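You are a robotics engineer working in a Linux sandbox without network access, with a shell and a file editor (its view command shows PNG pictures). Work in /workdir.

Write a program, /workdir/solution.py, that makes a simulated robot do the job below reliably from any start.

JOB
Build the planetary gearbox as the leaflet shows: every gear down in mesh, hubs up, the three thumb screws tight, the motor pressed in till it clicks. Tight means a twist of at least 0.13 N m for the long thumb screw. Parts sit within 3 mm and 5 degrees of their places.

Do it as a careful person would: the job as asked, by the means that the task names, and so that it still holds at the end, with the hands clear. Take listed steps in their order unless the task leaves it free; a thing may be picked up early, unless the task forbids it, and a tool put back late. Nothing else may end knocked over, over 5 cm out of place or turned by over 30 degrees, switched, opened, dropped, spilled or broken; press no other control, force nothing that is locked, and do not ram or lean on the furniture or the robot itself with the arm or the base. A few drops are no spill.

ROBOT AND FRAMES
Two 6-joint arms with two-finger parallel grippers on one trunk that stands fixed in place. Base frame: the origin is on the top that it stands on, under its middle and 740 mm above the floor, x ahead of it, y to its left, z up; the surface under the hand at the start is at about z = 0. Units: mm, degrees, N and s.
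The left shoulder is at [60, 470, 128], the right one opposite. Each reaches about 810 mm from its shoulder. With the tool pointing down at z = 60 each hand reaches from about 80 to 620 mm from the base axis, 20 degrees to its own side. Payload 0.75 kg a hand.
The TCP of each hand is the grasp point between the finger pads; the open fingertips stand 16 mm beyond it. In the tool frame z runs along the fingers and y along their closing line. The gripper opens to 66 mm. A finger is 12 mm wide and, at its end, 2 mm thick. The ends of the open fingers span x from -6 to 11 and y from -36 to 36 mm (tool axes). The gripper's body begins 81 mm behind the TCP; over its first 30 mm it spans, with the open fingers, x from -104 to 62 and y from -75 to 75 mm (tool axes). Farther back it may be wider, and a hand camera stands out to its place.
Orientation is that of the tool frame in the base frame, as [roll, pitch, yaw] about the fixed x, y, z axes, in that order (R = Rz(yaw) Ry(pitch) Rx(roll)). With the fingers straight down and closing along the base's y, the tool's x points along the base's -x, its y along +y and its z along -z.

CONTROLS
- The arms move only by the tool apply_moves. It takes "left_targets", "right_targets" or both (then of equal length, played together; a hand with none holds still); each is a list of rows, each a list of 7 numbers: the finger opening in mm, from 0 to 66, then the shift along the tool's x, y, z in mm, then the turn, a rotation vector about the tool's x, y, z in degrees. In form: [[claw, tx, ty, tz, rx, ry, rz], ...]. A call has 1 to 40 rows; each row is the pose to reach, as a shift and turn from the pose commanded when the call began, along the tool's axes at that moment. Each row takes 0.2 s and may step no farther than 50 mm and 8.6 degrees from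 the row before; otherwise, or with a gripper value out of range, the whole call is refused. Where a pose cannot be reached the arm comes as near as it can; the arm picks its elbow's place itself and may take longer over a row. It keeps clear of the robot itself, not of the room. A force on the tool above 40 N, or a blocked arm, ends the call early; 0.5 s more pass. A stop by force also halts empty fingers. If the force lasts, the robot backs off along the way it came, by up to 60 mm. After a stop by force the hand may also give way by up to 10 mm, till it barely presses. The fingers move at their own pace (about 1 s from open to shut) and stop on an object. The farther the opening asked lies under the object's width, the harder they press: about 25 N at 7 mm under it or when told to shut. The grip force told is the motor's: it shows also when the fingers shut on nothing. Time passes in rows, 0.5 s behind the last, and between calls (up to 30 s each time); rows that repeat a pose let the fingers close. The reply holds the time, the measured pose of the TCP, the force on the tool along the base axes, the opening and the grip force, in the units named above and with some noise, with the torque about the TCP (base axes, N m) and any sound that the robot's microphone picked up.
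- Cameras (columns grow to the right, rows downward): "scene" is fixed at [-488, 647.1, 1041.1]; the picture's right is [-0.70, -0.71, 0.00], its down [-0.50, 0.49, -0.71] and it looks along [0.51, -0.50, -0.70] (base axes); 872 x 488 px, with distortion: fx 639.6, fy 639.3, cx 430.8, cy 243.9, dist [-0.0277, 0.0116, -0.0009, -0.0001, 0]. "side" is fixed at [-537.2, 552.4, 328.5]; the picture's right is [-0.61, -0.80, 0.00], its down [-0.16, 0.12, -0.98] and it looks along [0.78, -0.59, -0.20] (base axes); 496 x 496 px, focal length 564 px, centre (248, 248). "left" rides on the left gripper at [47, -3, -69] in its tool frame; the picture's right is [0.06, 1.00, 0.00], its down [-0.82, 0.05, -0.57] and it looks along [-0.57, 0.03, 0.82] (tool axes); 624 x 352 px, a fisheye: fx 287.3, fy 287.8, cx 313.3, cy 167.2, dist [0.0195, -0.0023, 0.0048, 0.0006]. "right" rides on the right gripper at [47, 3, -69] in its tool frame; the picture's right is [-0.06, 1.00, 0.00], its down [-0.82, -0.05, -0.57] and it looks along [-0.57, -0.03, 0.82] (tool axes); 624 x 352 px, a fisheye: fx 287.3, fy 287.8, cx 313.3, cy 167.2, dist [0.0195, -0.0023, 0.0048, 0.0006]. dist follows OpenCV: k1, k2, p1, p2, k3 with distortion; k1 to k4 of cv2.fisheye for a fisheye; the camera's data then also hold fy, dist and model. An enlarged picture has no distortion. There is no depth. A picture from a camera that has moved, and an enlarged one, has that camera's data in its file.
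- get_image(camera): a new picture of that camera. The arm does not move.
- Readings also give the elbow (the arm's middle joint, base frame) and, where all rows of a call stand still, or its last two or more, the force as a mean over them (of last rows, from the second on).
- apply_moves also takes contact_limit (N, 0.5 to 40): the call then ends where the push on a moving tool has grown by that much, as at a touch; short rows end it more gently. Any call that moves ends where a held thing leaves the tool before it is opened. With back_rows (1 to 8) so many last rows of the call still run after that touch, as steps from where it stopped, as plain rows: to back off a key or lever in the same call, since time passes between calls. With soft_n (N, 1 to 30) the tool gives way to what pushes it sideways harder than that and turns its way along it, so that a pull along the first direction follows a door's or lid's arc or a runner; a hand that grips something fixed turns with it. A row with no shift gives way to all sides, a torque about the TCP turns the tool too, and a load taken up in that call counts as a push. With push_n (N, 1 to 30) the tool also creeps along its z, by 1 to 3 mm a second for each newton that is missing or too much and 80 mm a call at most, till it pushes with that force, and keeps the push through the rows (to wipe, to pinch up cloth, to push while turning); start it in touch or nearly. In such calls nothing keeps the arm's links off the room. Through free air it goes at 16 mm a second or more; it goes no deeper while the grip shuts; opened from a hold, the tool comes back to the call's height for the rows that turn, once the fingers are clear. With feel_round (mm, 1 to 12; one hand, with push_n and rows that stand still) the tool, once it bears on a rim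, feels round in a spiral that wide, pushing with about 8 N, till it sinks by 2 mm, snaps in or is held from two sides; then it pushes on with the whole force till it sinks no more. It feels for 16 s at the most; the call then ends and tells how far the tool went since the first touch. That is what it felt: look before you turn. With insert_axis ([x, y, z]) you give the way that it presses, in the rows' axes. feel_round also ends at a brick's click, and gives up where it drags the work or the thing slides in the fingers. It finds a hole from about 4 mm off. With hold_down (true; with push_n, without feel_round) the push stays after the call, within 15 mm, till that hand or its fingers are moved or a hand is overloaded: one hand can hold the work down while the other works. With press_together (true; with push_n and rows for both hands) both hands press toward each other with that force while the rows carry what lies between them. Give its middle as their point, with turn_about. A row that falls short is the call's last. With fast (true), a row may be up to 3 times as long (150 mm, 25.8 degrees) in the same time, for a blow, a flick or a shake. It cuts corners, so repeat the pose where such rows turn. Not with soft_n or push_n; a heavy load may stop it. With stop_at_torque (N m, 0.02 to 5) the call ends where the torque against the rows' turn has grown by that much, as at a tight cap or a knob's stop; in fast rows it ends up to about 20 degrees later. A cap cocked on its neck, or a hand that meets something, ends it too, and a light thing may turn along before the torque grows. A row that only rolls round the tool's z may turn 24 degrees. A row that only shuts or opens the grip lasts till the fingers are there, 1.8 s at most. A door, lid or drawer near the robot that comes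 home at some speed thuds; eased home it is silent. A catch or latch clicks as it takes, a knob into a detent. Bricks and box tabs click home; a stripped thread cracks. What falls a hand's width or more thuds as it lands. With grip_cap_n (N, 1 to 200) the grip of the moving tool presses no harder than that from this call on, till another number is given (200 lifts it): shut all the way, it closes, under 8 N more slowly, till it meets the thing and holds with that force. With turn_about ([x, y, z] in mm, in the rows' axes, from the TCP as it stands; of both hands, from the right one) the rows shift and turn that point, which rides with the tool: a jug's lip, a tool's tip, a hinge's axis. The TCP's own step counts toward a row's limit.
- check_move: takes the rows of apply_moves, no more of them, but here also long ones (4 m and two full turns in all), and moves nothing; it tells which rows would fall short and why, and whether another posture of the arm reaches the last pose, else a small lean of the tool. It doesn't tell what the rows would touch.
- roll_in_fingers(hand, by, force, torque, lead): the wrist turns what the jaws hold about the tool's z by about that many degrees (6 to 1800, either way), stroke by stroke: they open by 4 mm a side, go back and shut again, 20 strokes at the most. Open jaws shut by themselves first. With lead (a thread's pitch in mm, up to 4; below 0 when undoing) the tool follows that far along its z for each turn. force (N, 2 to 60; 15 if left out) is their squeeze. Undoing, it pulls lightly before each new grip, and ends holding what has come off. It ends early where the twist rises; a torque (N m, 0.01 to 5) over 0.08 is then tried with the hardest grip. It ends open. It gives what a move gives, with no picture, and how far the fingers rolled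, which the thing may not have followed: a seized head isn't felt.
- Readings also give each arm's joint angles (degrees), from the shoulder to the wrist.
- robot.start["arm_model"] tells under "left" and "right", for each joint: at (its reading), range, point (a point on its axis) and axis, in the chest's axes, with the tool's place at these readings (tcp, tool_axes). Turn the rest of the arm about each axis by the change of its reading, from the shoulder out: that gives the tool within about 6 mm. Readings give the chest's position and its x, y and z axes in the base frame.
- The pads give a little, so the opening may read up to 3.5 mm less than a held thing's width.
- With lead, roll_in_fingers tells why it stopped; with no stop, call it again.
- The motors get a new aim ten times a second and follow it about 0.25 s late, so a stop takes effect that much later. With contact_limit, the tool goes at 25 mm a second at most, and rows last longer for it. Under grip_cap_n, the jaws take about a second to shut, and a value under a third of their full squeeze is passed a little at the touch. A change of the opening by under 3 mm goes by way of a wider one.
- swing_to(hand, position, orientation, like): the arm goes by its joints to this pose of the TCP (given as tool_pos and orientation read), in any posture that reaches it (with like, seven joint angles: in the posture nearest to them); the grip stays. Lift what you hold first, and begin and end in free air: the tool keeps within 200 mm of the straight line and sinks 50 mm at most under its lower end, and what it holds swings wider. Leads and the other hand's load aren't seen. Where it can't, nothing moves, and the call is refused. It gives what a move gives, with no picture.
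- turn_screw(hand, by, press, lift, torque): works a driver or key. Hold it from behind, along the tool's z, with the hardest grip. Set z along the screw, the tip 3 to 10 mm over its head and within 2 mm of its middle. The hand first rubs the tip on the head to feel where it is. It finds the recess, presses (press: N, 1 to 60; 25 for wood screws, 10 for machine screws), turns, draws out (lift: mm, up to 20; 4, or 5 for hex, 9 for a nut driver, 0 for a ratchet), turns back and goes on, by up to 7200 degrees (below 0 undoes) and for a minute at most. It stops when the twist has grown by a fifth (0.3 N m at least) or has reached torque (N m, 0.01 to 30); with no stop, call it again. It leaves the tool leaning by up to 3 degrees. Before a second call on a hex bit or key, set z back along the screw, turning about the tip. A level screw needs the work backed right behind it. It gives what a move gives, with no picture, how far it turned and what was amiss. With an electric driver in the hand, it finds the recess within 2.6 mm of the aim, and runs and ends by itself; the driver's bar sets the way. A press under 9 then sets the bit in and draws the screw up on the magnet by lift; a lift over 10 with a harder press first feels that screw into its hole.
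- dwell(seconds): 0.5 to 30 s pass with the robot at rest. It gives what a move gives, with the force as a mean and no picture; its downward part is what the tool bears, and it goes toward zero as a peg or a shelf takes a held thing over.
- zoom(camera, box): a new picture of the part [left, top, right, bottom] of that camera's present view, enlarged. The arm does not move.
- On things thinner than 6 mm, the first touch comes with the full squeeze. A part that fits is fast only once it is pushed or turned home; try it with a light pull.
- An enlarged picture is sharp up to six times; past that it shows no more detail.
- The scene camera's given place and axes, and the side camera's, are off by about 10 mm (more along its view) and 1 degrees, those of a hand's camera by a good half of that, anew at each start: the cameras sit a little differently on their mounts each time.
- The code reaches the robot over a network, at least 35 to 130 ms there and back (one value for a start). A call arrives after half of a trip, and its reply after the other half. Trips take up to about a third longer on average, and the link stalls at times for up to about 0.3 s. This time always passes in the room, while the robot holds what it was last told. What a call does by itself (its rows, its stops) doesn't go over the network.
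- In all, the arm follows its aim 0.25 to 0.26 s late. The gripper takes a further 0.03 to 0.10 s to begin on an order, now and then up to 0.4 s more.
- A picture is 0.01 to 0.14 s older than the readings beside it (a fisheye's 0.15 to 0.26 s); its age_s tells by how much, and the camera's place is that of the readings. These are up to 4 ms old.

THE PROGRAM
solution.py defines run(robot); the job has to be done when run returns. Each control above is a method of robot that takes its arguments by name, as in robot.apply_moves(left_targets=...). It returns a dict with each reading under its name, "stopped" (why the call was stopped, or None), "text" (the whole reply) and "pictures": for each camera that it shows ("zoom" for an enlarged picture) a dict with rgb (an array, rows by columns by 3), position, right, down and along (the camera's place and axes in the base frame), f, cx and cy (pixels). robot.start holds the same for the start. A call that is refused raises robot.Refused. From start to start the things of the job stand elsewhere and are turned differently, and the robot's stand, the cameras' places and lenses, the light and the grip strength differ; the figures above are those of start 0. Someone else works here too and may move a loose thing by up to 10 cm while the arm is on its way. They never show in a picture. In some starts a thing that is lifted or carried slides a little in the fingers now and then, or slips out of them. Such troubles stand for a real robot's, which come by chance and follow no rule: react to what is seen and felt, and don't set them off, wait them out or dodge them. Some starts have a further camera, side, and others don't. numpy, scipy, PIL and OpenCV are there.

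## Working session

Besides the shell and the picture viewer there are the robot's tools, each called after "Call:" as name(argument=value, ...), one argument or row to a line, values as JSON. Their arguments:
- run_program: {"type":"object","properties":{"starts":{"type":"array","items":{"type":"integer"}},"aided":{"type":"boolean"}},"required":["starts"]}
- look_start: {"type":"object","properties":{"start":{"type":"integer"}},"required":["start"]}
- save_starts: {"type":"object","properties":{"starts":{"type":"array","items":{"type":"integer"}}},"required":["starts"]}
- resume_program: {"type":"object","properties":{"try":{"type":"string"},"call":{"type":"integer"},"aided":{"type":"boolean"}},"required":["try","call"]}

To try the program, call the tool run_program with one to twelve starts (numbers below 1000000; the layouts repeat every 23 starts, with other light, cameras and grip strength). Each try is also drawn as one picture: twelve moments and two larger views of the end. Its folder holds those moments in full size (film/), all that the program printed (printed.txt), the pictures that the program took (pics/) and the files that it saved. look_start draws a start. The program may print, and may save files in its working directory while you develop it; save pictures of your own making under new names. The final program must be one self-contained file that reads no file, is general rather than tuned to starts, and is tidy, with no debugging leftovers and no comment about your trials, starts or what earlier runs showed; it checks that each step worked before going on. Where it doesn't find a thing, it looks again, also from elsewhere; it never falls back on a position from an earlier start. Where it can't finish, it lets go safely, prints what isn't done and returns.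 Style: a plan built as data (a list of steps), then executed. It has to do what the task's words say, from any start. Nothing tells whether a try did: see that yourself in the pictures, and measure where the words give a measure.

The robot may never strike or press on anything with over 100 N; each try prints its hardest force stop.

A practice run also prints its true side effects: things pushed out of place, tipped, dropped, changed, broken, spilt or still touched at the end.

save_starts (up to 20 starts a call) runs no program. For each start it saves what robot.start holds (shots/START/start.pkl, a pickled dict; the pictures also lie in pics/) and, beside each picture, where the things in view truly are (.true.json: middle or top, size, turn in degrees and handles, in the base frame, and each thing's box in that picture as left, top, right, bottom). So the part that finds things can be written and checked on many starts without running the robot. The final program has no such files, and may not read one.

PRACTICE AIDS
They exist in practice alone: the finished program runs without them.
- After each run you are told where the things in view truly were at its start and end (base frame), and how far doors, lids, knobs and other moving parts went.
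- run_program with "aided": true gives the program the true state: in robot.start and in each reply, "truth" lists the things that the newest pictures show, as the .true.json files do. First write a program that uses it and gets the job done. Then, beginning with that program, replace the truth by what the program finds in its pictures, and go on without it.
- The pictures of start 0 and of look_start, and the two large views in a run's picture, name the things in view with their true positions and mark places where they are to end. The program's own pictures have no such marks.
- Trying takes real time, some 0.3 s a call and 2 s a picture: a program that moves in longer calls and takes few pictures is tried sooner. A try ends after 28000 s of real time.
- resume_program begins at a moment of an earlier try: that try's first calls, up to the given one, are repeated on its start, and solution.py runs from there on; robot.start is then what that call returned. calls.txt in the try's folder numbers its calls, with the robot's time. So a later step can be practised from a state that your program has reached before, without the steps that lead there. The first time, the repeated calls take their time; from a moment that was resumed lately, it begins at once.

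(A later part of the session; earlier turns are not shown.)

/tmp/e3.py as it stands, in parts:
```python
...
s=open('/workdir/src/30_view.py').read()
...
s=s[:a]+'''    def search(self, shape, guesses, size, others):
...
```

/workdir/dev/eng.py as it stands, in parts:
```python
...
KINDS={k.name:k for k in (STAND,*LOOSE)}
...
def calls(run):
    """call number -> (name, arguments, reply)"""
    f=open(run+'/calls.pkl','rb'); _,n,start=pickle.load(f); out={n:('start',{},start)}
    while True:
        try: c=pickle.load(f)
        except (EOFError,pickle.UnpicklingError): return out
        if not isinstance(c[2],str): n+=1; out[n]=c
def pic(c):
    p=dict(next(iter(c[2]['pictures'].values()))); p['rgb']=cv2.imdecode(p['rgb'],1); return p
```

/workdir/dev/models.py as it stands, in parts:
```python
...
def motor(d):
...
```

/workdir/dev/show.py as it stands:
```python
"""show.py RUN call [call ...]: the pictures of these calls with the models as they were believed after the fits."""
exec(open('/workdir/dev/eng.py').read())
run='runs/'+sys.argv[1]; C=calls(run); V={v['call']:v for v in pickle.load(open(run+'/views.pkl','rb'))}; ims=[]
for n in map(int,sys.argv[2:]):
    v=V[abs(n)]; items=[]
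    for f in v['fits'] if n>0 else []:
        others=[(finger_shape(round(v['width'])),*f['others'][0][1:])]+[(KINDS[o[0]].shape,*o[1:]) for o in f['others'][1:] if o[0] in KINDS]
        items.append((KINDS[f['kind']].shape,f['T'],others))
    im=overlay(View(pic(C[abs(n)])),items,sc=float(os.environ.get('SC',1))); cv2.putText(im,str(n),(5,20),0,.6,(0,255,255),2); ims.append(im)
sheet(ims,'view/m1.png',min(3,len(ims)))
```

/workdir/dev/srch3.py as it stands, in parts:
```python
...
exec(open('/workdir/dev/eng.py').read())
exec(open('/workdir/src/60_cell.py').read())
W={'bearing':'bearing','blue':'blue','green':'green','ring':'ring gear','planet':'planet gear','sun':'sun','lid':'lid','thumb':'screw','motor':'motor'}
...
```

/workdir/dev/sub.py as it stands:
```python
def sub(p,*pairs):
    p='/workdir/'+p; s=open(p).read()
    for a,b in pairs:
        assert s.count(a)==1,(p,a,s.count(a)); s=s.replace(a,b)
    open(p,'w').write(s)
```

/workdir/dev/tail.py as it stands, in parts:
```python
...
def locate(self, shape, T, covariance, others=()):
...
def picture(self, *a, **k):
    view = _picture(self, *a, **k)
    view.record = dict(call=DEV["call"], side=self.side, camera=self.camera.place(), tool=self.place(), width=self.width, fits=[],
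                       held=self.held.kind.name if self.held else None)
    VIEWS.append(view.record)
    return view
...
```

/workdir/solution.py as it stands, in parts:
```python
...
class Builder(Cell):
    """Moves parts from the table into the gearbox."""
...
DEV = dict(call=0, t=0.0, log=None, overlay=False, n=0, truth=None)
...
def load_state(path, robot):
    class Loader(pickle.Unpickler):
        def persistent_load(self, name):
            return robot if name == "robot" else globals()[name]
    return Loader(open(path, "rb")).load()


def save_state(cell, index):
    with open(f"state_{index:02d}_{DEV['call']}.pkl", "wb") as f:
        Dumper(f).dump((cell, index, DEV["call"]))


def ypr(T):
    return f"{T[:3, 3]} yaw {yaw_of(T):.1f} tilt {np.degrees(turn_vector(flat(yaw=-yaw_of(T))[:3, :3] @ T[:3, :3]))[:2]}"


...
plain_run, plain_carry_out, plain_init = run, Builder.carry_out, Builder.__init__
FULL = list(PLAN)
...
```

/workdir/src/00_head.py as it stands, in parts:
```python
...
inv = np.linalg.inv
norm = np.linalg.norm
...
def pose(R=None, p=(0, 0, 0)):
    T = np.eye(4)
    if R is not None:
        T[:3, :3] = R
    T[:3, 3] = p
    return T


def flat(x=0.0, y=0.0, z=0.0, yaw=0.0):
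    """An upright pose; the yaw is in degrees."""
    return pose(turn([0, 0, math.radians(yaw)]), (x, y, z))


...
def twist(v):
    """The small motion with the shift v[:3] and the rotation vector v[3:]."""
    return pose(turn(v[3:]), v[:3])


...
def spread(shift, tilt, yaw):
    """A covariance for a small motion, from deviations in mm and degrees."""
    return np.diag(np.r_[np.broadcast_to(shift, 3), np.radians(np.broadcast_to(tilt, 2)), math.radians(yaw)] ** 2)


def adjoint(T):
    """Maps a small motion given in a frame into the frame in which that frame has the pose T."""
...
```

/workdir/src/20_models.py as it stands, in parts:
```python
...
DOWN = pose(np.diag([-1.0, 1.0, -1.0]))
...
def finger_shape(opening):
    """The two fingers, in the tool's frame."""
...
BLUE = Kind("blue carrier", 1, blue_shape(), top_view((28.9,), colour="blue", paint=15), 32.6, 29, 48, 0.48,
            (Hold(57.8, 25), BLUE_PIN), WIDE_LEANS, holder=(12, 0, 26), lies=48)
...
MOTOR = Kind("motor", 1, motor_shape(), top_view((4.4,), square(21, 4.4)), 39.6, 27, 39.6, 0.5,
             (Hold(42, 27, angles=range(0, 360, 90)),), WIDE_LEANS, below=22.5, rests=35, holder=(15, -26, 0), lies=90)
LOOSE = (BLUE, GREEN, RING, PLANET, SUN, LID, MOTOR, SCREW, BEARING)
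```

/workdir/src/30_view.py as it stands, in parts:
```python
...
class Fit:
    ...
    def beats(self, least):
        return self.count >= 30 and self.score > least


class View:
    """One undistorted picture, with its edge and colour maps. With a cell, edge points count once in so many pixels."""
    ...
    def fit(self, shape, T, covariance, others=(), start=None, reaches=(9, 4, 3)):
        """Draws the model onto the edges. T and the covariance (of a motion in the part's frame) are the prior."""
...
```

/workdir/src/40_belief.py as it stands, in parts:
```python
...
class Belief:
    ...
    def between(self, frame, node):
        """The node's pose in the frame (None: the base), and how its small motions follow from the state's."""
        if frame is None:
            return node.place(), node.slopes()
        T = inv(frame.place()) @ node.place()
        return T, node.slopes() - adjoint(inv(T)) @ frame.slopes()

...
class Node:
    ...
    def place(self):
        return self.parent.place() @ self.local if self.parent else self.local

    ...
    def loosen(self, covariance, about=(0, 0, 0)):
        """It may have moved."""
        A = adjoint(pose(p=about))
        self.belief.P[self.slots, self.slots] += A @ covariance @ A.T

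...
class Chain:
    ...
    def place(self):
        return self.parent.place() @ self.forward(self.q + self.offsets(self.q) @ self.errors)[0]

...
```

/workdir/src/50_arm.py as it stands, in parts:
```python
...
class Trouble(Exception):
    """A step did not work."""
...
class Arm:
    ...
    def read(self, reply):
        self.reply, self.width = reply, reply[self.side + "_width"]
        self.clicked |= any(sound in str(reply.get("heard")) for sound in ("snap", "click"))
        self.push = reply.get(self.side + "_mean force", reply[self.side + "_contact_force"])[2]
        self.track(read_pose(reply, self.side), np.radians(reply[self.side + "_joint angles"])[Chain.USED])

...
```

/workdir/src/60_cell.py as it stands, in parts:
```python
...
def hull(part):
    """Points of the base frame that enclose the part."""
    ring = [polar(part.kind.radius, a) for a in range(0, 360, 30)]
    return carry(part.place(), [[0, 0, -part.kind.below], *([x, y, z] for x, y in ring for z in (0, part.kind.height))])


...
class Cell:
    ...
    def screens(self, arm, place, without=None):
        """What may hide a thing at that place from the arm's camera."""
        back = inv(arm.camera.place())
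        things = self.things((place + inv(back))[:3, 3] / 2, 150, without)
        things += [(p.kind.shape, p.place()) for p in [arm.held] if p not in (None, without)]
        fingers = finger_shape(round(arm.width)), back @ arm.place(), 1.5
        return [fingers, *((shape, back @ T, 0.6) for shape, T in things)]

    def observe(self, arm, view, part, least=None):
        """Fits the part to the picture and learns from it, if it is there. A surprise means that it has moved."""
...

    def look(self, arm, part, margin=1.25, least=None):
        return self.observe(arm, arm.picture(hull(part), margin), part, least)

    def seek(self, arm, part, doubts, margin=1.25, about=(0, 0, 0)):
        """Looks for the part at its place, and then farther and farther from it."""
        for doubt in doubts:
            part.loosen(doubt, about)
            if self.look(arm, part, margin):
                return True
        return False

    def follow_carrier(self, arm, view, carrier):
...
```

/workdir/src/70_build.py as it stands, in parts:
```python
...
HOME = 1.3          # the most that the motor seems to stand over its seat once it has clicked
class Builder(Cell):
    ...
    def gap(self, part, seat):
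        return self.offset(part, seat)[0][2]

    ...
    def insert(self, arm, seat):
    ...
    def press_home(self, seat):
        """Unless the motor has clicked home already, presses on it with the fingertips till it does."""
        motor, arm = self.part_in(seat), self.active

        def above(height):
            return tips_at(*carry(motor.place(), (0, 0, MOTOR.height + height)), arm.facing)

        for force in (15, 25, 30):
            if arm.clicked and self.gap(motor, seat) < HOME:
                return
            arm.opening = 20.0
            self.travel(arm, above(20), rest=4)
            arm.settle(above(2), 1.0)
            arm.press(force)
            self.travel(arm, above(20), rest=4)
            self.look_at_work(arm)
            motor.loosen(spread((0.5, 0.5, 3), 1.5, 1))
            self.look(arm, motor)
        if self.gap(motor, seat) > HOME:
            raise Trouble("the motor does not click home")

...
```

```bash
cd /workdir; cat src/10_shape.py | sed -n 1,200p; grep -n "class Part" -A45 src/40_belief.py
```

```text
# ---------------------------------------------------------------- wire models

class Shape:
    """The edges of a part as points with tangents, and the simple solids that hide what lies behind them."""

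    def __init__(self, spacing, period=0.0, colour=None):
        self.spacing, self.period, self.colour = spacing, period, colour
        self.points, self.tangents, self.paint = np.zeros((0, 3)), np.zeros((0, 3)), np.zeros((0, 3))
        self.posts, self.tubes, self.blocks, self.corners, self.folds = [], [], [], [], np.zeros((0, 4, 3))

    def add(self, points, tangents):
        self.points, self.tangents = np.vstack([self.points, points]), np.vstack([self.tangents, tangents])

    def circle(self, r, z, at=(0, 0), arc=(0, 360)):
        span = math.radians(arc[1] - arc[0])
        n = max(round(r * span / self.spacing), math.ceil(2.5 * span))
        a = math.radians(arc[0]) + span * (np.arange(n) + 0.5) / n
        self.add(np.c_[at[0] + r * np.cos(a), at[1] + r * np.sin(a), np.full(n, z)],
                  np.c_[-np.sin(a), np.cos(a), np.zeros(n)])

    def line(self, a, b):
        a, b = np.array(a, float), np.array(b, float)
        n = max(1, round(norm(b - a) / self.spacing))
        self.add(a + np.outer((np.arange(n) + 0.5) / n, b - a), np.tile((b - a) / norm(b - a), (n, 1)))

    def outline(self, corners, z):
        for a, b in zip(corners, [*corners[1:], corners[0]]):
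            self.line([*a, z], [*b, z])

    def tube(self, r, z0, z1, bore=0.0, at=(0, 0), sides=True):
        self.tubes.append((*at, bore, r, z0, z1))
        if sides:
            self.posts.append((*at, r, z0 + 0.6, z1 - 0.6))

    def block(self, corners):
        planes = ConvexHull(corners).equations
        self.corners.append(corners)
        self.blocks.append(planes[np.unique(planes.round(4), axis=0, return_index=True)[1]])

    def solid(self, corners, keep):
        """A block whose edges show only where they form its outline; keep says which points of them count."""
        self.block(corners)
        hull = ConvexHull(corners)
        for face, neighbours, plane in zip(hull.simplices, hull.neighbors, hull.equations[:, :3]):
            for k, other in enumerate(hull.equations[neighbours, :3]):
                if plane @ other < 0.9999 and tuple(plane) < tuple(other):
                    edge = Shape(self.spacing)
                    edge.line(*hull.points[np.delete(face, k)])
                    folds = [[[p, t, plane, other]] for p, t in zip(edge.points, edge.tangents) if keep(p)]
                    self.folds = np.vstack([self.folds, *folds])

    def prism(self, corners, z0, z1):
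        self.block([[*c, z] for c in corners for z in (z0, z1)])

    def box(self, x0, x1, half, z0, z1):
        corners = [(x0, -half), (x1, -half), (x1, half), (x0, half)]
        self.prism(corners, z0, z1)
        self.outline(corners, z0)
        self.outline(corners, z1)

    def painted(self, r, z, at=(0, 0), n=12):
        """Marks a ring of spots that show the part's colour."""
        self.paint = np.vstack([self.paint, [[*np.add(at, polar(r, 360 * (i + 0.5) / n)), z] for i in range(n)]])

    def edges(self, eye):
        """All edge points and their tangents, with the flanks of the round posts as seen from the eye."""
        facing = np.einsum("nk,nfk->nf", eye - self.folds[:, 0], self.folds[:, 2:]) > 0
        outline = self.folds[facing[:, 0] != facing[:, 1]]
        points, tangents = [self.points, outline[:, 0]], [self.tangents, outline[:, 1]]
        for x, y, r, z0, z1 in self.posts:
            away = math.hypot(eye[0] - x, eye[1] - y)
            n = max(1, round((z1 - z0) / self.spacing / 1.5))
            for side in (-1, 1):
                a = math.atan2(eye[1] - y, eye[0] - x) + side * math.acos(min(1.0, r / away))
                points.append(np.c_[np.full(n, x + r * math.cos(a)), np.full(n, y + r * math.sin(a)),
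                                    z0 + (z1 - z0) * (np.arange(n) + 0.5) / n])
                tangents.append(np.tile([0, 0, 1.0], (n, 1)))
        return np.vstack(points), np.vstack(tangents)

    def hides(self, points, eye, margin):
        """Which points the solids, grown by the margin, hide from the eye."""
        ray = eye - points
        ray[np.abs(ray) < 1e-9] = 1e-9
        hidden = np.zeros(len(points), bool)
        if self.tubes:
            x, y, bore, r, z0, z1 = np.array(self.tubes).T[:, :, None]
            ta, tb = (z0 - margin - points[:, 2]) / ray[:, 2], (z1 + margin - points[:, 2]) / ray[:, 2]
            t0, t1 = np.maximum(np.minimum(ta, tb), 0), np.minimum(np.maximum(ta, tb), 1)
            px, py, dx, dy = points[:, 0] - x, points[:, 1] - y, ray[:, 0], ray[:, 1]
            nearest = np.clip(-(px * dx + py * dy) / (dx * dx + dy * dy), t0, t1)
            least, first, last = (np.hypot(px + t * dx, py + t * dy) for t in (nearest, t0, t1))
            in_wall = (bore == 0) | (np.maximum(first, last) > bore - margin)
            hidden |= ((t0 < t1) & (least < r + margin) & in_wall).any(0)
        for planes in self.blocks:
            gap, rate = points @ planes[:, :3].T + planes[:, 3] - margin, ray @ planes[:, :3].T
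            t = -gap / np.where(np.abs(rate) < 1e-9, 1e-9, rate)
            enter = np.where(rate < -1e-9, t, 0).max(1).clip(0)
            hidden |= enter < np.where(rate >= -1e-9, t, 1).min(1).clip(None, 1)
        return hidden

    def depth(self, points):
        """How deep the deepest point lies in the solids; below zero, about how far the nearest is from them."""
        depths = [-(points @ planes[:, :3].T + planes[:, 3]).max(1) for planes in self.blocks]
        for x, y, bore, r, z0, z1 in self.tubes:
            away, z = np.hypot(points[:, 0] - x, points[:, 1] - y), points[:, 2]
            depths.append(np.min([r - away, away - (bore or -r), z - z0, z1 - z], axis=0))
        return np.max(depths)

    def room_to(self, other, T):
        """The room between this shape and another that has the pose T in its frame."""
        return -max(self.depth(carry(T, other.points)), other.depth(carry(inv(T), self.points)))

    def span(self, T):
        """The heights of its lowest and its highest point at that pose."""
        heights = carry(T, self.points)[:, 2]
        return heights.min(), heights.max()

    def resting(self, R, about):
        """Its pose where it is turned by R and rests on the ground, with that spot of it over the origin."""
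        T = R @ pose(p=-about)
        return pose(p=(0, 0, -self.span(T)[0])) @ T

84:class Part(Node):
85-    def __init__(self, belief, kind, parent, local, covariance):
86-        super().__init__(belief, parent, local, covariance)
87-        self.kind = kind
88-
89-    def middle(self):
90-        return carry(self.place(), self.kind.middle)
91-
92-    def holder(self):
93-        """The shape and pose of what it stands in, as a list, if it is of a kind that needs one."""
94-        stands = self.kind.holder and tilt_of(self.place()) < 10
95-        return [(holder_shape(*self.kind.holder), self.place())] if stands else []
96-
97-
98-class Chain:
99-    """An arm's six joints: its model, its readings, and how far the joints truly stand off these."""
100-
101-    USED = [0, 1, 3, 4, 5, 6]
102-
103-    def __init__(self, belief, start, side):
104-        model, chest = start["arm_model"][side], np.array(start["chest position"])
105-        axes = np.array(model["axis"])[self.USED]
106-        self.axes, self.points = axes / norm(axes, axis=1, keepdims=True), np.array(model["point"])[self.USED] + chest
107-        self.zero, self.limits = np.radians(model["at"])[self.USED], np.radians(model["range"])[self.USED]
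108-        self.home = pose(Rotation.from_matrix(np.transpose(model["tool_axes"])).as_matrix(), model["tcp"] + chest)
109-        self.q, self.errors = self.zero, np.zeros(8)
110-        self.belief, self.parent = belief, Node(belief, None, np.eye(4), spread(0.5, 0.15, 0.01))
111-        belief.enter(self, np.diag(np.radians([1.5, 0.5, 0.5, 3, 2.5, 3, 0.4, 0.6]) ** 2))
112-
113-    def forward(self, q):
114-        """The tool's pose, and its motion in the base frame for a turn of each joint."""
115-        T, axes, points = np.eye(4), [], []
116-        for axis, point, angle in zip(self.axes, self.points, q - self.zero):
117-            axes.append(T[:3, :3] @ axis)
118-            points.append(carry(T, point))
119-            R = turn(axis * angle)
120-            T = T @ pose(R, point - R @ point)
121-        T = T @ self.home
122-        return T, np.vstack([np.cross(axes, T[:3, 3] - points).T, np.transpose(axes)])
123-
124-    def inverse(self, goal, q):
125-        for _ in range(40):
126-            T, J = self.forward(q)
127-            miss = np.r_[goal[:3, 3] - T[:3, 3], turn_vector(goal[:3, :3] @ T[:3, :3].T)]
128-            change = np.linalg.lstsq(J, miss, rcond=None)[0]
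129-            q = q + change / max(1.0, np.abs(change).max() / 0.3)
```

```bash
cd /workdir; cat > dev/flip.py <<'EOF'
"""flip.py RUN...: motor fits against the same turned end for end."""
exec(open('/workdir/dev/eng.py').read())
FLIP=pose(p=(0,0,39.6))@DOWN
for r in sys.argv[1:]:
    run='runs/'+r; C=calls(run); V=pickle.load(open(run+'/views.pkl','rb')); out=[]
    for v in V:
        fs=[f for f in v['fits'] if f['kind']=='motor']
        if not fs: continue
        f=fs[-1]
        others=[(finger_shape(round(v['width'])),*f['others'][0][1:])]+[(KINDS[o[0]].shape,*o[1:]) for o in f['others'][1:] if o[0] in KINDS]
        view=View(pic(C[v['call']]))
        a=view.fit(MOTOR.shape,f['T'],spread(2,2,2),others)
        if a.score<0.33: continue
        b=view.fit(MOTOR.shape,f['T']@FLIP,spread(2,2,2),others)
        eye=inv(f['T'])[:3,3]-(0,0,19.8)
        out.append(f"{v['call']}:{math.degrees(math.acos(eye[2]/norm(eye))):.0f}d {a.score:.2f}/{b.score:.2f}{' <<<' if b.score>a.score else ''}")
    print(r,' | '.join(out))
EOF
python3 dev/flip.py 031_start46 030_start35 029_start112 029_start114 029_start115 029_start121 028_start111 031_start45 031_start47
```

```text
031_start46 57:14d 0.62/0.41 | 636:19d 0.61/0.37 | 639:22d 0.62/0.37 | 644:25d 0.56/0.30 | 690:83d 0.44/0.37 | 693:98d 0.42/0.58 <<< | 698:32d 0.36/0.46 <<< | 701:25d 0.36/0.46 <<< | 706:12d 0.47/0.55 <<< | 708:12d 0.55/0.74 <<< | 716:12d 0.52/0.73 <<< | 720:9d 0.53/0.65 <<< | 733:20d 0.35/0.42 <<< | 744:19d 0.40/0.46 <<< | 755:20d 0.38/0.42 <<<
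030_start35 56:18d 0.57/0.41 | 625:17d 0.55/0.33 | 628:21d 0.58/0.35 | 633:25d 0.53/0.30 | 676:169d 0.54/0.50 | 679:176d 0.55/0.41 | 682:136d 0.51/0.39 | 686:129d 0.50/0.38 | 692:94d 0.41/0.35 | 706:78d 0.44/0.42 | 709:88d 0.44/0.42 | 713:34d 0.64/0.42 | 715:26d 0.58/0.40 | 720:11d 0.63/0.31 | 722:12d 0.62/0.33 | 732:12d 0.59/0.33 | 736:7d 0.60/0.44
029_start112 50:31d 0.36/0.34 | 54:7d 0.71/0.59 | 716:23d 0.51/0.30 | 721:26d 0.51/0.30 | 729:30d 0.49/0.26 | 741:83d 0.53/0.43 | 748:117d 0.43/0.38 | 751:103d 0.35/0.30 | 754:64d 0.46/0.37 | 756:60d 0.49/0.38 | 763:52d 0.50/0.32 | 779:74d 0.48/0.45 | 782:88d 0.42/0.38 | 786:28d 0.60/0.42 | 790:21d 0.57/0.41 | 797:6d 0.61/0.34 | 799:5d 0.58/0.36 | 810:5d 0.57/0.37 | 814:3d 0.67/0.45
029_start114 51:33d 0.34/0.34 | 54:6d 0.73/0.59 | 765:22d 0.47/0.30 | 767:25d 0.46/0.28 | 771:28d 0.44/0.24 | 783:78d 0.40/0.39 | 786:92d 0.41/0.41 <<< | 790:28d 0.55/0.36 | 792:21d 0.52/0.36 | 797:8d 0.58/0.30 | 799:8d 0.53/0.33 | 806:8d 0.53/0.31 | 810:6d 0.60/0.43
029_start115 55:14d 0.58/0.41 | 733:19d 0.57/0.37 | 736:22d 0.58/0.37 | 742:26d 0.57/0.33 | 754:83d 0.59/0.52 | 757:89d 0.59/0.52 | 761:32d 0.65/0.43 | 764:24d 0.61/0.42 | 769:11d 0.67/0.45 | 771:12d 0.71/0.48 | 779:12d 0.65/0.45 | 783:7d 0.62/0.45
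029_start121 55:16d 0.65/0.48 | 738:17d 0.65/0.38 | 741:20d 0.68/0.40 | 745:23d 0.68/0.40 | 757:106d 0.51/0.44 | 760:100d 0.53/0.45 | 764:56d 0.65/0.45 | 767:50d 0.67/0.44 | 776:39d 0.64/0.44 | 798:80d 0.60/0.51 | 801:81d 0.62/0.54 | 805:35d 0.71/0.45 | 809:27d 0.65/0.43 | 813:14d 0.66/0.41 | 816:14d 0.62/0.33 | 828:15d 0.67/0.38 | 831:15d 0.71/0.42 | 840:16d 0.66/0.38 | 843:16d 0.71/0.42 | 854:17d 0.71/0.42 | 858:10d 0.36/0.33 | 870:16d 0.74/0.33
028_start111 56:5d 0.73/0.57 | 759:22d 0.66/0.40 | 762:25d 0.66/0.40 | 766:29d 0.64/0.35 | 798:77d 0.56/0.49 | 801:81d 0.54/0.49 | 805:37d 0.68/0.42 | 808:30d 0.66/0.43 | 821:83d 0.61/0.48 | 824:85d 0.57/0.51 | 829:38d 0.69/0.42 | 833:30d 0.65/0.42 | 837:18d 0.66/0.43 | 839:18d 0.63/0.38 | 846:18d 0.61/0.34 | 850:14d 0.63/0.41 | 863:22d 0.71/0.38
031_start45 48:31d 0.41/0.39 | 52:3d 0.70/0.48 | 626:20d 0.59/0.37 | 628:22d 0.61/0.37 | 633:25d 0.62/0.36 | 635:25d 0.60/0.39 | 642:26d 0.64/0.35 | 646:21d 0.66/0.41
031_start47 55:17d 0.59/0.43 | 623:18d 0.58/0.35 | 625:21d 0.61/0.37 | 631:23d 0.56/0.32 | 633:24d 0.54/0.30 | 641:24d 0.59/0.29 | 645:18d 0.62/0.35
```

```bash
cd /workdir; grep -n "def save_state" -A32 dev/tail.py; sed -n 1,83p src/40_belief.py; sed -n 50,110p src/50_arm.py; cat dev/build.py
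```

```text
63:def save_state(cell, index):
64-    with open(f"state_{index:02d}_{DEV['call']}.pkl", "wb") as f:
65-        Dumper(f).dump((cell, index, DEV["call"]))
66-
67-
68-def ypr(T):
69-    return f"{T[:3, 3]} yaw {yaw_of(T):.1f} tilt {np.degrees(turn_vector(flat(yaw=-yaw_of(T))[:3, :3] @ T[:3, :3]))[:2]}"
70-
71-
72-def overlay(v, shape, T, others, sc=1.0, gam=.7):
73-    im = cv2.resize((255 * (v.rgb / v.rgb.max()) ** gam).astype('uint8')[..., ::-1], None, fx=sc, fy=sc, interpolation=cv2.INTER_CUBIC)
74-    _, P, t = v.samples(shape, T, others)
75-    if len(P) > 1:
76-        px, n, _ = v.normals(T, P, t); off, w = v.candidates(px, n, 3); g = (w * np.exp(-.5 * off ** 2)).max(1)
77-        for p, gg in zip((px + .5) * sc - .5, g):
78-            cv2.circle(im, (int(p[0] * 8), int(p[1] * 8)), 8, (0, 255, 0) if gg > .35 else (255, 0, 255), -1, cv2.LINE_AA, 3)
79-    return im
80-
81-
82-_locate = View.locate
83-def locate(self, shape, T, covariance, others=()):
84-    t0 = time.process_time()
85-    fit = _locate(self, shape, T, covariance, others)
86-    name = next((k.name for k in (STAND, *LOOSE) if k.shape is shape), "fingers")
87-    d = untwist(inv(T) @ fit.T)
88-    log(f"      fit {name}: {fit.score:.2f} n{fit.count} paint {self.painted_share(shape, fit.T):.1f} d {d[:3]} {np.degrees(d[3:])} "
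89-        f"chi {math.sqrt(d @ np.linalg.solve(covariance, d)):.1f} f{self.f:.0f} {time.process_time() - t0:.1f}s")
90-    if DEV["overlay"] is True or DEV["overlay"] and DEV["overlay"][0] <= DEV["call"] <= DEV["overlay"][1]:
91-        os.makedirs("ov", exist_ok=True); DEV["n"] += 1
92-        cv2.imwrite(f"ov/{DEV['call']:04d}_{DEV['n']:03d}_{name.split()[0]}.jpg", overlay(self, shape, fit.T, others))
93-    return fit
94-View.locate = locate
95-

# ---------------------------------------------------------------- what is believed of the world

class Belief:
    """A Kalman filter over a tree of frames: the arms with their errors, the cameras and the parts."""

    def __init__(self):
        self.nodes, self.P = [], np.zeros((0, 0))

    def enter(self, node, covariance):
        node.slots = slice(len(self.P), len(self.P) + len(covariance))
        self.nodes.append(node)
        self.P = block_diag(self.P, covariance)

    def between(self, frame, node):
        """The node's pose in the frame (None: the base), and how its small motions follow from the state's."""
        if frame is None:
            return node.place(), node.slopes()
        T = inv(frame.place()) @ node.place()
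        return T, node.slopes() - adjoint(inv(T)) @ frame.slopes()

    def doubt(self, frame, node):
        A = self.between(frame, node)[1]
        return A @ self.P @ A.T

    def learn(self, frame, node, fit, noise):
        """Takes in a fit that was made with this belief, widened by the noise, as its prior."""
        moved = np.zeros(len(self.P))
        for _ in range(3):
            T, A = self.between(frame, node)
            total = self.P @ A.T @ np.linalg.solve(A @ self.P @ A.T + noise, untwist(inv(T) @ fit.T) + A @ moved)
            for other in self.nodes:
                other.shift((total - moved)[other.slots])
            moved = total
        link = self.P @ A.T
        gain = np.linalg.solve(np.eye(6) + fit.information @ (A @ link + noise), fit.information)
        self.P = self.P - link @ gain @ link.T
        self.P = (self.P + self.P.T) / 2

    def assume(self, frame, node, T, covariance):
        """Takes in that the node lies at that pose in the frame."""
        now, prior, information = self.between(frame, node)[0], self.doubt(frame, node), inv(covariance)
        best = now @ twist(prior @ np.linalg.solve(prior + covariance, untwist(inv(now) @ T)))
        self.learn(frame, node, Fit(best, information, 1.0, 0), 1e-12 * np.eye(6))


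class Node:
    """A frame that is fixed to its parent, with an uncertain pose."""

    def __init__(self, belief, parent, local, covariance):
        self.belief, self.parent, self.local = belief, parent, local
        belief.enter(self, covariance)

    def place(self):
        return self.parent.place() @ self.local if self.parent else self.local

    def slopes(self):
        A = adjoint(inv(self.local)) @ self.parent.slopes() if self.parent else np.zeros((6, len(self.belief.P)))
        A[:, self.slots] += np.eye(6)
        return A

    def shift(self, change):
        self.local = self.local @ twist(change)

    def loosen(self, covariance, about=(0, 0, 0)):
        """It may have moved."""
        A = adjoint(pose(p=about))
        self.belief.P[self.slots, self.slots] += A @ covariance @ A.T

    def fade(self, keep, covariance):
        """Forgets all but that share of what was learnt about its departure from the parent."""
        self.local = twist(keep * untwist(self.local))
        self.belief.P[self.slots] *= keep
        self.belief.P[:, self.slots] *= keep
        self.loosen((1 - keep ** 2) * covariance)

    def hang_on(self, parent):
        """From now on it moves with that frame."""
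        change = np.eye(len(self.belief.P))
        self.local, change[self.slots] = self.belief.between(parent, self)
        self.parent, self.belief.P = parent, change @ self.belief.P @ change.T


    def __init__(self, robot, side, belief):
        self.robot, self.side, self.sign = robot, side, 1 if side == "left" else -1
        self.lens, self.chain = robot.start["pictures"][side], Chain(belief, robot.start, side)
        self.tool = Node(belief, self.chain, np.eye(4), self.PLAY)
        self.fingers = Node(belief, self.tool, np.eye(4), spread(0.1, 0.1, 0.1))
        self.command = self.reading = read_pose(robot.start, side)
        self.mount = inv(self.reading) @ camera_pose(self.lens)
        self.camera = Node(belief, self.tool, self.mount, spread((5, 5, 9), 0.6, 0.6))
        self.opening, self.held, self.hold, self.facing, self.pinned, self.clicked = 66.0, None, None, 0.0, False, False
        self.bias, self.heading, self.pressing = np.zeros(6), np.zeros(6), 0.0
        self.read(robot.start)

    def ask(self, control, **arguments):
        try:
            return getattr(self.robot, control)(**arguments)
        except self.robot.Refused as refusal:
            raise Trouble(f"the robot refused {control}: {refusal}") from None

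    def read(self, reply):
        self.reply, self.width = reply, reply[self.side + "_width"]
        self.clicked |= any(sound in str(reply.get("heard")) for sound in ("snap", "click"))
        self.push = reply.get(self.side + "_mean force", reply[self.side + "_contact_force"])[2]
        self.track(read_pose(reply, self.side), np.radians(reply[self.side + "_joint angles"])[Chain.USED])

    def track(self, reading, joints):
        moved = untwist(inv(self.reading) @ reading)
        self.reading, self.chain.q = reading, self.chain.inverse(reading, joints)
        self.tool.fade(math.exp(-0.02 - norm(moved[:3]) / 80 - norm(moved[3:]) / 0.3), self.PLAY)

    def place(self):
        return self.tool.place()

    def joints_for(self, goal, near=None):
        return self.chain.readings_for(goal @ inv(self.tool.local), self.chain.q if near is None else near)

    def lead(self, q):
        """How far the motors' aim must lie ahead of the joints, against weight and friction."""
        load = max(0.35, self.chain.levers(q)[1])
        weight = np.array([0, -1.15 * load, -0.38, 0, 0, 0])
        friction = np.array([0.1, 0.85 * load, 0.23, 0.2, 0.15, 0.08])
        return np.radians(weight + friction * self.heading) + self.bias

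    def rows(self, commands, opening=None):
        steps = [untwist(inv(self.command) @ C) for C in commands]
        rows = [[opening or self.opening, *v[:3].tolist(), *np.degrees(v[3:]).tolist()] for v in steps]
        return {self.side + "_targets": rows}

    def send(self, commands, exact=True, **options):
        """Gives the motors these aims, in as few calls as can be."""
        commands = [C for A, B in zip([self.command, *commands], commands) for C in between(A, B, 48, 8.3)]
        while commands:
            batch = list(itertools.takewhile(lambda C: norm(untwist(inv(self.command) @ C)[3:]) < 2, commands[:40]))
            del commands[:len(batch)]
            self.read(self.ask("apply_moves", **self.rows(batch), **options))
            self.command = batch[-1]
            fault = self.reply["stopped"] or self.fell_short()
            if fault:
                self.halted()
                if exact or self.reply["stopped"]:
                    raise Trouble(f"the {self.side} arm did not get through: {fault}")
                return
"""build.py [final | dev [extra.py ...]]: writes solution.py"""
import sys,glob
text='\n'.join(open(f).read() for f in sorted(glob.glob('/workdir/src/*.py')))
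if sys.argv[1]!='final':
    text+=open('/workdir/dev/tail.py').read()+''.join('\n'+open(f).read() for f in sys.argv[2:])
import os
out=os.environ.get('OUT','/workdir/solution.py')
compile(text,out,'exec'); open(out,'w').write(text); print(out,len(text.splitlines()),'lines')
```

```bash
cd /workdir; python3 - <<'EOF'
import sys; sys.path.insert(0,'/workdir/dev')
from sub import sub
sub('src/40_belief.py',('''    def hang_on(self, parent):
''','''    def reframe(self, T):
        """Its frame is taken to be at that pose in the former one."""
        change = np.eye(len(self.belief.P))
        change[self.slots, self.slots] = adjoint(inv(T))
        self.local, self.belief.P = self.local @ T, change @ self.belief.P @ change.T

    def hang_on(self, parent):
'''))
sub('src/20_models.py',('''LOOSE = (BLUE,''','''END_FOR_END = flat(z=MOTOR.height) @ DOWN
LOOSE = (BLUE,'''))
sub('src/60_cell.py',('''    def look(self, arm, part, margin=1.25, least=None):
        return self.observe(arm, arm.picture(hull(part), margin), part, least)

    def seek(self, arm, part, doubts, margin=1.25, about=(0, 0, 0)):
        """Looks for the part at its place, and then farther and farther from it."""
        for doubt in doubts:
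            part.loosen(doubt, about)
            if self.look(arm, part, margin):
                return True
        return False
''','''    def tell_ends(self, arm, view, motor):
        """The motor's body is alike at both ends, so a fallen one may have been taken the wrong way round."""
        T, others = self.belief.between(arm.camera, motor)[0], self.screens(arm, motor.place(), motor)
        about = adjoint(flat(z=MOTOR.height / 2))
        doubt = about @ spread(3, 6, 4) @ about.T
        same, other = (view.locate(MOTOR.shape, guess, doubt, others) for guess in (T, T @ END_FOR_END))
        if other.beats(max(same.score + 0.05, 0.4)):
            motor.reframe(END_FOR_END)
            motor.loosen(spread(1, 2, 2))

    def look(self, arm, part, margin=1.25, least=None):
        view = arm.picture(hull(part), margin)
        if part.kind is MOTOR and self.upset and part not in self.built:
            self.tell_ends(arm, view, part)
        return self.observe(arm, view, part, least)

    def seek(self, arm, part, doubts, margin=1.25, about=(0, 0, 0)):
        """Looks for the part at its place, and then farther and farther from it."""
        axis = part.place()[:3, 2]
        for doubt in doubts:
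            part.loosen(doubt, about)
            seen = self.look(arm, part, margin)
            if axis @ part.place()[:3, 2] < 0:
                raise Trouble(f"the {part.kind.name} is the other way round")
            if seen:
                return True
        return False
'''))
sub('src/70_build.py',('''        for force in (15, 25, 30):
            if arm.clicked and self.gap(motor, seat) < HOME:
                return
''','''        def home():
            return arm.clicked and self.gap(motor, seat) < HOME

        for force in (15, 25, 30):
            if home():
                return
'''),('''        if self.gap(motor, seat) > HOME:
            raise''','''        if not home():
            raise'''))
EOF
cat > dev/flip2.py <<'EOF'
"""flip2.py RUN...: the end-for-end test from perturbed priors."""
exec(open('/workdir/dev/eng.py').read())
rng=np.random.default_rng(0); about=adjoint(flat(z=19.8)); doubt=about@spread(3,6,4)@about.T
for r in sys.argv[1:]:
    run='runs/'+r; C=calls(run); V=pickle.load(open(run+'/views.pkl','rb')); out=[]; t0=time.process_time()
    for v in V:
        fs=[f for f in v['fits'] if f['kind']=='motor']
        if not fs or v['call']<100: continue
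        f=fs[-1]
        others=[(finger_shape(round(v['width'])),*f['others'][0][1:])]+[(KINDS[o[0]].shape,*o[1:]) for o in f['others'][1:] if o[0] in KINDS]
        view=View(pic(C[v['call']]))
        T=f['T']@twist(about@(rng.standard_normal(6)*[1,1,1,.02,.02,.02]))
        a,b=(view.locate(MOTOR.shape,G,doubt,others) for G in (T,T@END_FOR_END))
        if max(a.score,b.score)<0.33: continue
        eye=inv(f['T'])[:3,3]-(0,0,19.8)
        out.append(f"{v['call']}:{math.degrees(math.acos(eye[2]/norm(eye))):.0f}d {a.score:.2f}/{b.score:.2f}{' <<<' if b.beats(max(a.score+.05,.4)) else ''}")
    print(r,f"{(time.process_time()-t0)/max(1,len(out)):.1f}s",' | '.join(out))
EOF
(python3 dev/flip2.py 031_start46 030_start35 029_start112 029_start114 > /tmp/f1.txt &  python3 dev/flip2.py 029_start115 029_start121 028_start111 031_start56 031_start50 > /tmp/f2.txt; wait); cat /tmp/f1.txt /tmp/f2.txt; grep -n "def load_state" -B12 -A10 dev/tail.py
```

```text
031_start46 0.9s 636:19d 0.61/0.37 | 639:22d 0.62/0.37 | 644:25d 0.56/0.30 | 690:83d 0.44/0.42 | 693:98d 0.45/0.58 <<< | 698:32d 0.36/0.46 <<< | 701:25d 0.37/0.46 <<< | 706:12d 0.47/0.55 <<< | 708:12d 0.55/0.74 <<< | 716:12d 0.52/0.73 <<< | 720:9d 0.53/0.69 <<< | 733:20d 0.38/0.42 | 744:19d 0.41/0.46 | 755:20d 0.39/0.43
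030_start35 0.6s 625:17d 0.55/0.33 | 628:21d 0.58/0.35 | 633:25d 0.53/0.30 | 676:169d 0.54/0.50 | 679:176d 0.55/0.41 | 682:136d 0.51/0.39 | 686:129d 0.50/0.38 | 692:94d 0.41/0.40 | 706:78d 0.45/0.44 | 709:88d 0.44/0.42 | 713:34d 0.64/0.42 | 715:26d 0.58/0.40 | 720:11d 0.63/0.32 | 722:12d 0.62/0.45 | 732:12d 0.59/0.33 | 736:7d 0.60/0.44
029_start112 0.6s 716:23d 0.51/0.30 | 721:26d 0.51/0.30 | 729:30d 0.49/0.26 | 741:83d 0.53/0.43 | 748:117d 0.43/0.38 | 751:103d 0.35/0.30 | 754:64d 0.46/0.37 | 756:60d 0.49/0.38 | 763:52d 0.50/0.33 | 779:74d 0.48/0.45 | 782:88d 0.42/0.38 | 786:28d 0.60/0.42 | 790:21d 0.57/0.41 | 797:6d 0.61/0.34 | 799:5d 0.58/0.36 | 810:5d 0.58/0.37 | 814:3d 0.67/0.45
029_start114 0.7s 765:22d 0.47/0.30 | 767:25d 0.47/0.28 | 771:28d 0.44/0.24 | 783:78d 0.40/0.40 | 786:92d 0.41/0.41 | 790:28d 0.55/0.36 | 792:21d 0.52/0.36 | 797:8d 0.58/0.41 | 799:8d 0.53/0.33 | 806:8d 0.53/0.31 | 810:6d 0.60/0.43
029_start115 0.7s 733:19d 0.57/0.37 | 736:22d 0.58/0.37 | 742:26d 0.57/0.33 | 754:83d 0.60/0.52 | 757:89d 0.59/0.52 | 761:32d 0.65/0.43 | 764:24d 0.61/0.42 | 769:11d 0.67/0.46 | 771:12d 0.71/0.48 | 779:12d 0.65/0.45 | 783:7d 0.63/0.45
029_start121 0.8s 738:17d 0.65/0.40 | 741:20d 0.68/0.40 | 745:23d 0.68/0.40 | 757:106d 0.52/0.44 | 760:100d 0.53/0.55 | 764:56d 0.65/0.45 | 767:50d 0.67/0.44 | 776:39d 0.64/0.44 | 798:80d 0.60/0.59 | 801:81d 0.62/0.54 | 805:35d 0.71/0.45 | 809:27d 0.65/0.43 | 813:14d 0.66/0.44 | 816:14d 0.63/0.45 | 828:15d 0.67/0.38 | 831:15d 0.71/0.42 | 840:16d 0.67/0.39 | 843:16d 0.71/0.42 | 854:17d 0.71/0.32 | 858:10d 0.60/0.43 | 870:16d 0.74/0.34
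028_start111 0.6s 759:22d 0.66/0.40 | 762:25d 0.66/0.40 | 766:29d 0.64/0.35 | 777:39d 0.34/0.34 | 778:3d 0.39/0.48 <<< | 798:77d 0.55/0.50 | 801:81d 0.54/0.49 | 805:37d 0.68/0.42 | 808:30d 0.66/0.43 | 821:83d 0.61/0.48 | 824:85d 0.58/0.51 | 829:38d 0.69/0.42 | 833:30d 0.65/0.42 | 837:18d 0.66/0.43 | 839:18d 0.63/0.38 | 846:18d 0.61/0.34 | 850:14d 0.63/0.41 | 863:22d 0.71/0.38
031_start56 1.0s 641:20d 0.56/0.35 | 643:21d 0.60/0.36 | 649:25d 0.58/0.33 | 651:25d 0.53/0.33 | 658:25d 0.56/0.32 | 662:21d 0.60/0.37 | 673:19d 0.58/0.35
031_start50 1.1s 712:18d 0.61/0.39 | 714:21d 0.62/0.37 | 719:24d 0.62/0.35 | 721:25d 0.64/0.38 | 727:25d 0.65/0.31 | 731:20d 0.70/0.40 | 744:18d 0.71/0.39
44-
45-
46-class Dumper(pickle.Pickler):
47-    def persistent_id(self, obj):
48-        if type(obj).__name__ in ("Recorder", "Replay"):
49-            return "robot"
50-        if isinstance(obj, (type, Kind)) or callable(obj):
51-            for name, value in globals().items():
52-                if value is obj and (isinstance(obj, Kind) or getattr(obj, "__module__", None) == Kind.__module__):
53-                    return name
54-
55-
56:def load_state(path, robot):
57-    class Loader(pickle.Unpickler):
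58-        def persistent_load(self, name):
59-            return robot if name == "robot" else globals()[name]
60-    return Loader(open(path, "rb")).load()
61-
62-
63-def save_state(cell, index):
64-    with open(f"state_{index:02d}_{DEV['call']}.pkl", "wb") as f:
65-        Dumper(f).dump((cell, index, DEV["call"]))
66-
```

```bash
cd /workdir; grep -ln "class Replay" dev/*.py; f=$(grep -l "class Replay" dev/*.py | head -1); cat $f | head -60; sed -n 1,44p dev/tail.py; python3 dev/show.py 028_start111 777 778
```

```text
dev/replay.py
"""replay.py RUN [first last (overlay range)]: runs the build /tmp/replay.py (or solution.py) on a try's recorded replies."""
import sys,os,pickle,cv2,types,shutil
folder=os.path.abspath(sys.argv[1]); src=os.environ.get('SRC','/workdir/solution.py')
mod=types.ModuleType('sol'); sys.modules['sol']=mod; exec(compile(open(src).read(),src,'exec'),mod.__dict__)
class End(BaseException): pass
class Replay:
    class Refused(Exception): pass
    def __init__(s):
        s.f=open(folder+'/calls.pkl','rb'); _,s.first,s.start=pickle.load(s.f); mod.DEV['call']=s.first
    def __getattr__(s,name):
        def call(**k):
            try: n,kk,r=pickle.load(s.f)
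            except EOFError: raise End('end of record')
            if n!=name: raise End(f'diverged at {mod.DEV["call"]}: wanted {name}, recorded {n}')
            if isinstance(r,str): raise s.Refused(r)
            mod.DEV['call']+=1; mod.DEV['t']=r.get('t',mod.DEV['t'])
            if len(sys.argv)>3 and mod.DEV['call']>int(sys.argv[3]): raise End('range done')
            for p in r['pictures'].values(): p['rgb']=cv2.imdecode(p['rgb'],1)
            mod.note(name,k,r)
            return r
        return call
mod.Recorder=lambda robot,first=0: robot
if len(sys.argv)>3: mod.DEV['overlay']=(int(sys.argv[2]),int(sys.argv[3]))
if os.environ.get('STATE'): 
    import glob
    mod.REPLAY_STATE=glob.glob(folder+f"/state_{int(os.environ['STATE']):02d}_*.pkl")[0]
out=os.environ.get('DIR','/tmp/rp'); shutil.rmtree(out,ignore_errors=True); os.makedirs(out); os.chdir(out)
try: mod.run(Replay())
except End as e: print(e)


# ================================================================ development harness
import os, pickle, sys, time, traceback
np.set_printoptions(precision=2, suppress=True, linewidth=200)
DEV = dict(call=0, t=0.0, log=None, overlay=False, n=0, truth=None)


def log(*a):
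    if DEV["log"] is None:
        DEV["log"] = open("log.txt", "w")
    print(f"[{DEV['call']} {DEV['t']:.0f}s]", *a, file=DEV["log"], flush=True)


class Recorder:
    def __init__(self, robot, first=0):
        self.robot, self.start, self.Refused = robot, robot.start, robot.Refused
        self.file = open("calls.pkl", "wb")
        DEV["call"] = first
        pickle.dump(("start", first, dict(robot.start)), self.file)

    def __getattr__(self, name):
        def call(**k):
            try:
                reply = getattr(self.robot, name)(**k)
            except self.Refused as e:
                log("REFUSED", name, e)
                pickle.dump((name, k, str(e)), self.file); self.file.flush()
                raise
            DEV["call"] += 1
            DEV["t"] = reply.get("t", DEV["t"])
            slim = dict(reply)
            slim["pictures"] = {c: {**p, "rgb": cv2.imencode(".png", p["rgb"], [cv2.IMWRITE_PNG_COMPRESSION, 1])[1]} for c, p in reply.get("pictures", {}).items()}
            pickle.dump((name, k, slim), self.file); self.file.flush()
            note(name, k, reply)
            return reply
        return call


def note(name, k, reply):
    odd = {key: v for key, v in reply.items() if not key.startswith(("left_", "right_", "chest")) and key not in ("text", "t", "pictures", "truth") and v and "allow a turn" not in key}
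    if odd and name not in ("zoom",):
        log("   *", name, str(odd)[:500])
```

View /workdir/view/m1.png

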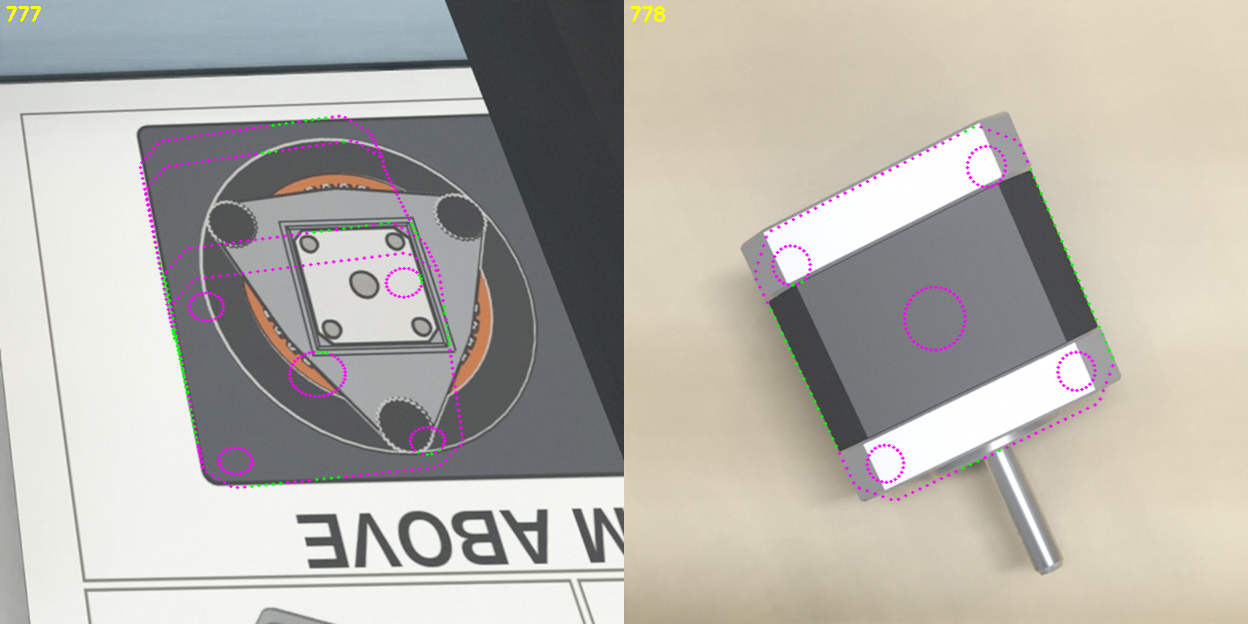

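```bash
cd /workdir; cat > dev/craft.py <<'EOF'
"""craft.py RUN STATEFILE CALL: replays a step of a try and saves the belief when pick is entered at that call."""
import sys,os,pickle,cv2,types,shutil
folder=os.path.abspath(sys.argv[1]); src=folder+'/solution.py'; at=int(sys.argv[3]); first=int(sys.argv[2].split('_')[-1][:-4])
mod=types.ModuleType(os.environ.get('MOD','solution')); sys.modules[mod.__name__]=mod; exec(compile(open(src).read(),src,'exec'),mod.__dict__)
class Replay:
    class Refused(Exception): pass
    def __init__(s):
        s.f=open(folder+'/calls.pkl','rb'); _,n,s.start=pickle.load(s.f)
        while n<first: n+=not isinstance(pickle.load(s.f)[2],str)
        mod.DEV['call']=first
    def __getattr__(s,name):
        def call(**k):
            n,kk,r=pickle.load(s.f); assert n==name,(n,name,mod.DEV['call'])
            if isinstance(r,str): raise s.Refused(r)
            mod.DEV['call']+=1
            for p in r['pictures'].values(): p['rgb']=cv2.imdecode(p['rgb'],1)
            return r
        return call
out='/tmp/rp'; shutil.rmtree(out,ignore_errors=True); os.makedirs(out); os.chdir(out)
cell,index,_=mod.load_state(folder+'/'+sys.argv[2],Replay())
pick=mod.Builder.pick
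def hook(self,part,seat):
    print('pick at',mod.DEV['call'],mod.ypr(part.place()))
    if mod.DEV['call']>=at: mod.save_state(self,index); print(os.listdir('.')); os._exit(0)
    return pick(self,part,seat)
mod.Builder.pick=hook
mod.plain_carry_out(cell,*mod.FULL[index][1:])
EOF
python3 -u dev/craft.py runs/031_start46 state_20_630.pkl 693; sed -n 690,698p runs/031_start46/calls.txt; grep -rn "RESUME *=" dev/*.py | head -3
```

```text
pick at 630 [ 236.71 -306.57   35.32] yaw 85.1 tilt [-0.36  0.35]
pick at 693 [ 224.14 -292.85   30.88] yaw 105.0 tilt [-5.03 91.1 ]
['log.txt', 'ov', 'state_20_693.pkl']
690 1329.7 s zoom
691 1330.2 s check_move
692 1334.3 s apply_moves
693 1334.5 s zoom
694 1334.9 s check_move
695 1335.0 s check_move
696 1339.8 s apply_moves
697 1342.6 s apply_moves
698 1342.7 s zoom
```

```bash
cd /workdir; cp /tmp/rp/state_20_693.pkl runs/031_start46/; cat > dev/x_cfg.py <<'EOF'
RESUME = "/workdir/runs/031_start46/state_20_693.pkl"
EOF
python3 dev/build.py dev dev/x_cfg.py dev/x_drop.py dev/x_steps.py; python3 -c "
import pickletools,io,sys
d=open('/workdir/runs/031_start46/state_20_693.pkl','rb').read(); print([ (o.name,a) for o,a,p in pickletools.genops(d) if o.name in('STACK_GLOBAL','GLOBAL','SHORT_BINUNICODE')][:8])
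d=open('/workdir/runs/031_start46/state_20_630.pkl','rb').read(); print([ (o.name,a) for o,a,p in pickletools.genops(d) if o.name in('STACK_GLOBAL','GLOBAL','SHORT_BINUNICODE')][:8])"
```

```text
/workdir/solution.py 2294 lines
[('SHORT_BINUNICODE', 'Builder'), ('SHORT_BINUNICODE', 'belief'), ('SHORT_BINUNICODE', 'Belief'), ('SHORT_BINUNICODE', 'nodes'), ('SHORT_BINUNICODE', 'Node'), ('SHORT_BINUNICODE', 'parent'), ('SHORT_BINUNICODE', 'local'), ('SHORT_BINUNICODE', 'numpy._core.multiarray')]
[('SHORT_BINUNICODE', 'Builder'), ('SHORT_BINUNICODE', 'belief'), ('SHORT_BINUNICODE', 'Belief'), ('SHORT_BINUNICODE', 'nodes'), ('SHORT_BINUNICODE', 'Node'), ('SHORT_BINUNICODE', 'parent'), ('SHORT_BINUNICODE', 'local'), ('SHORT_BINUNICODE', 'numpy._core.multiarray')]
```

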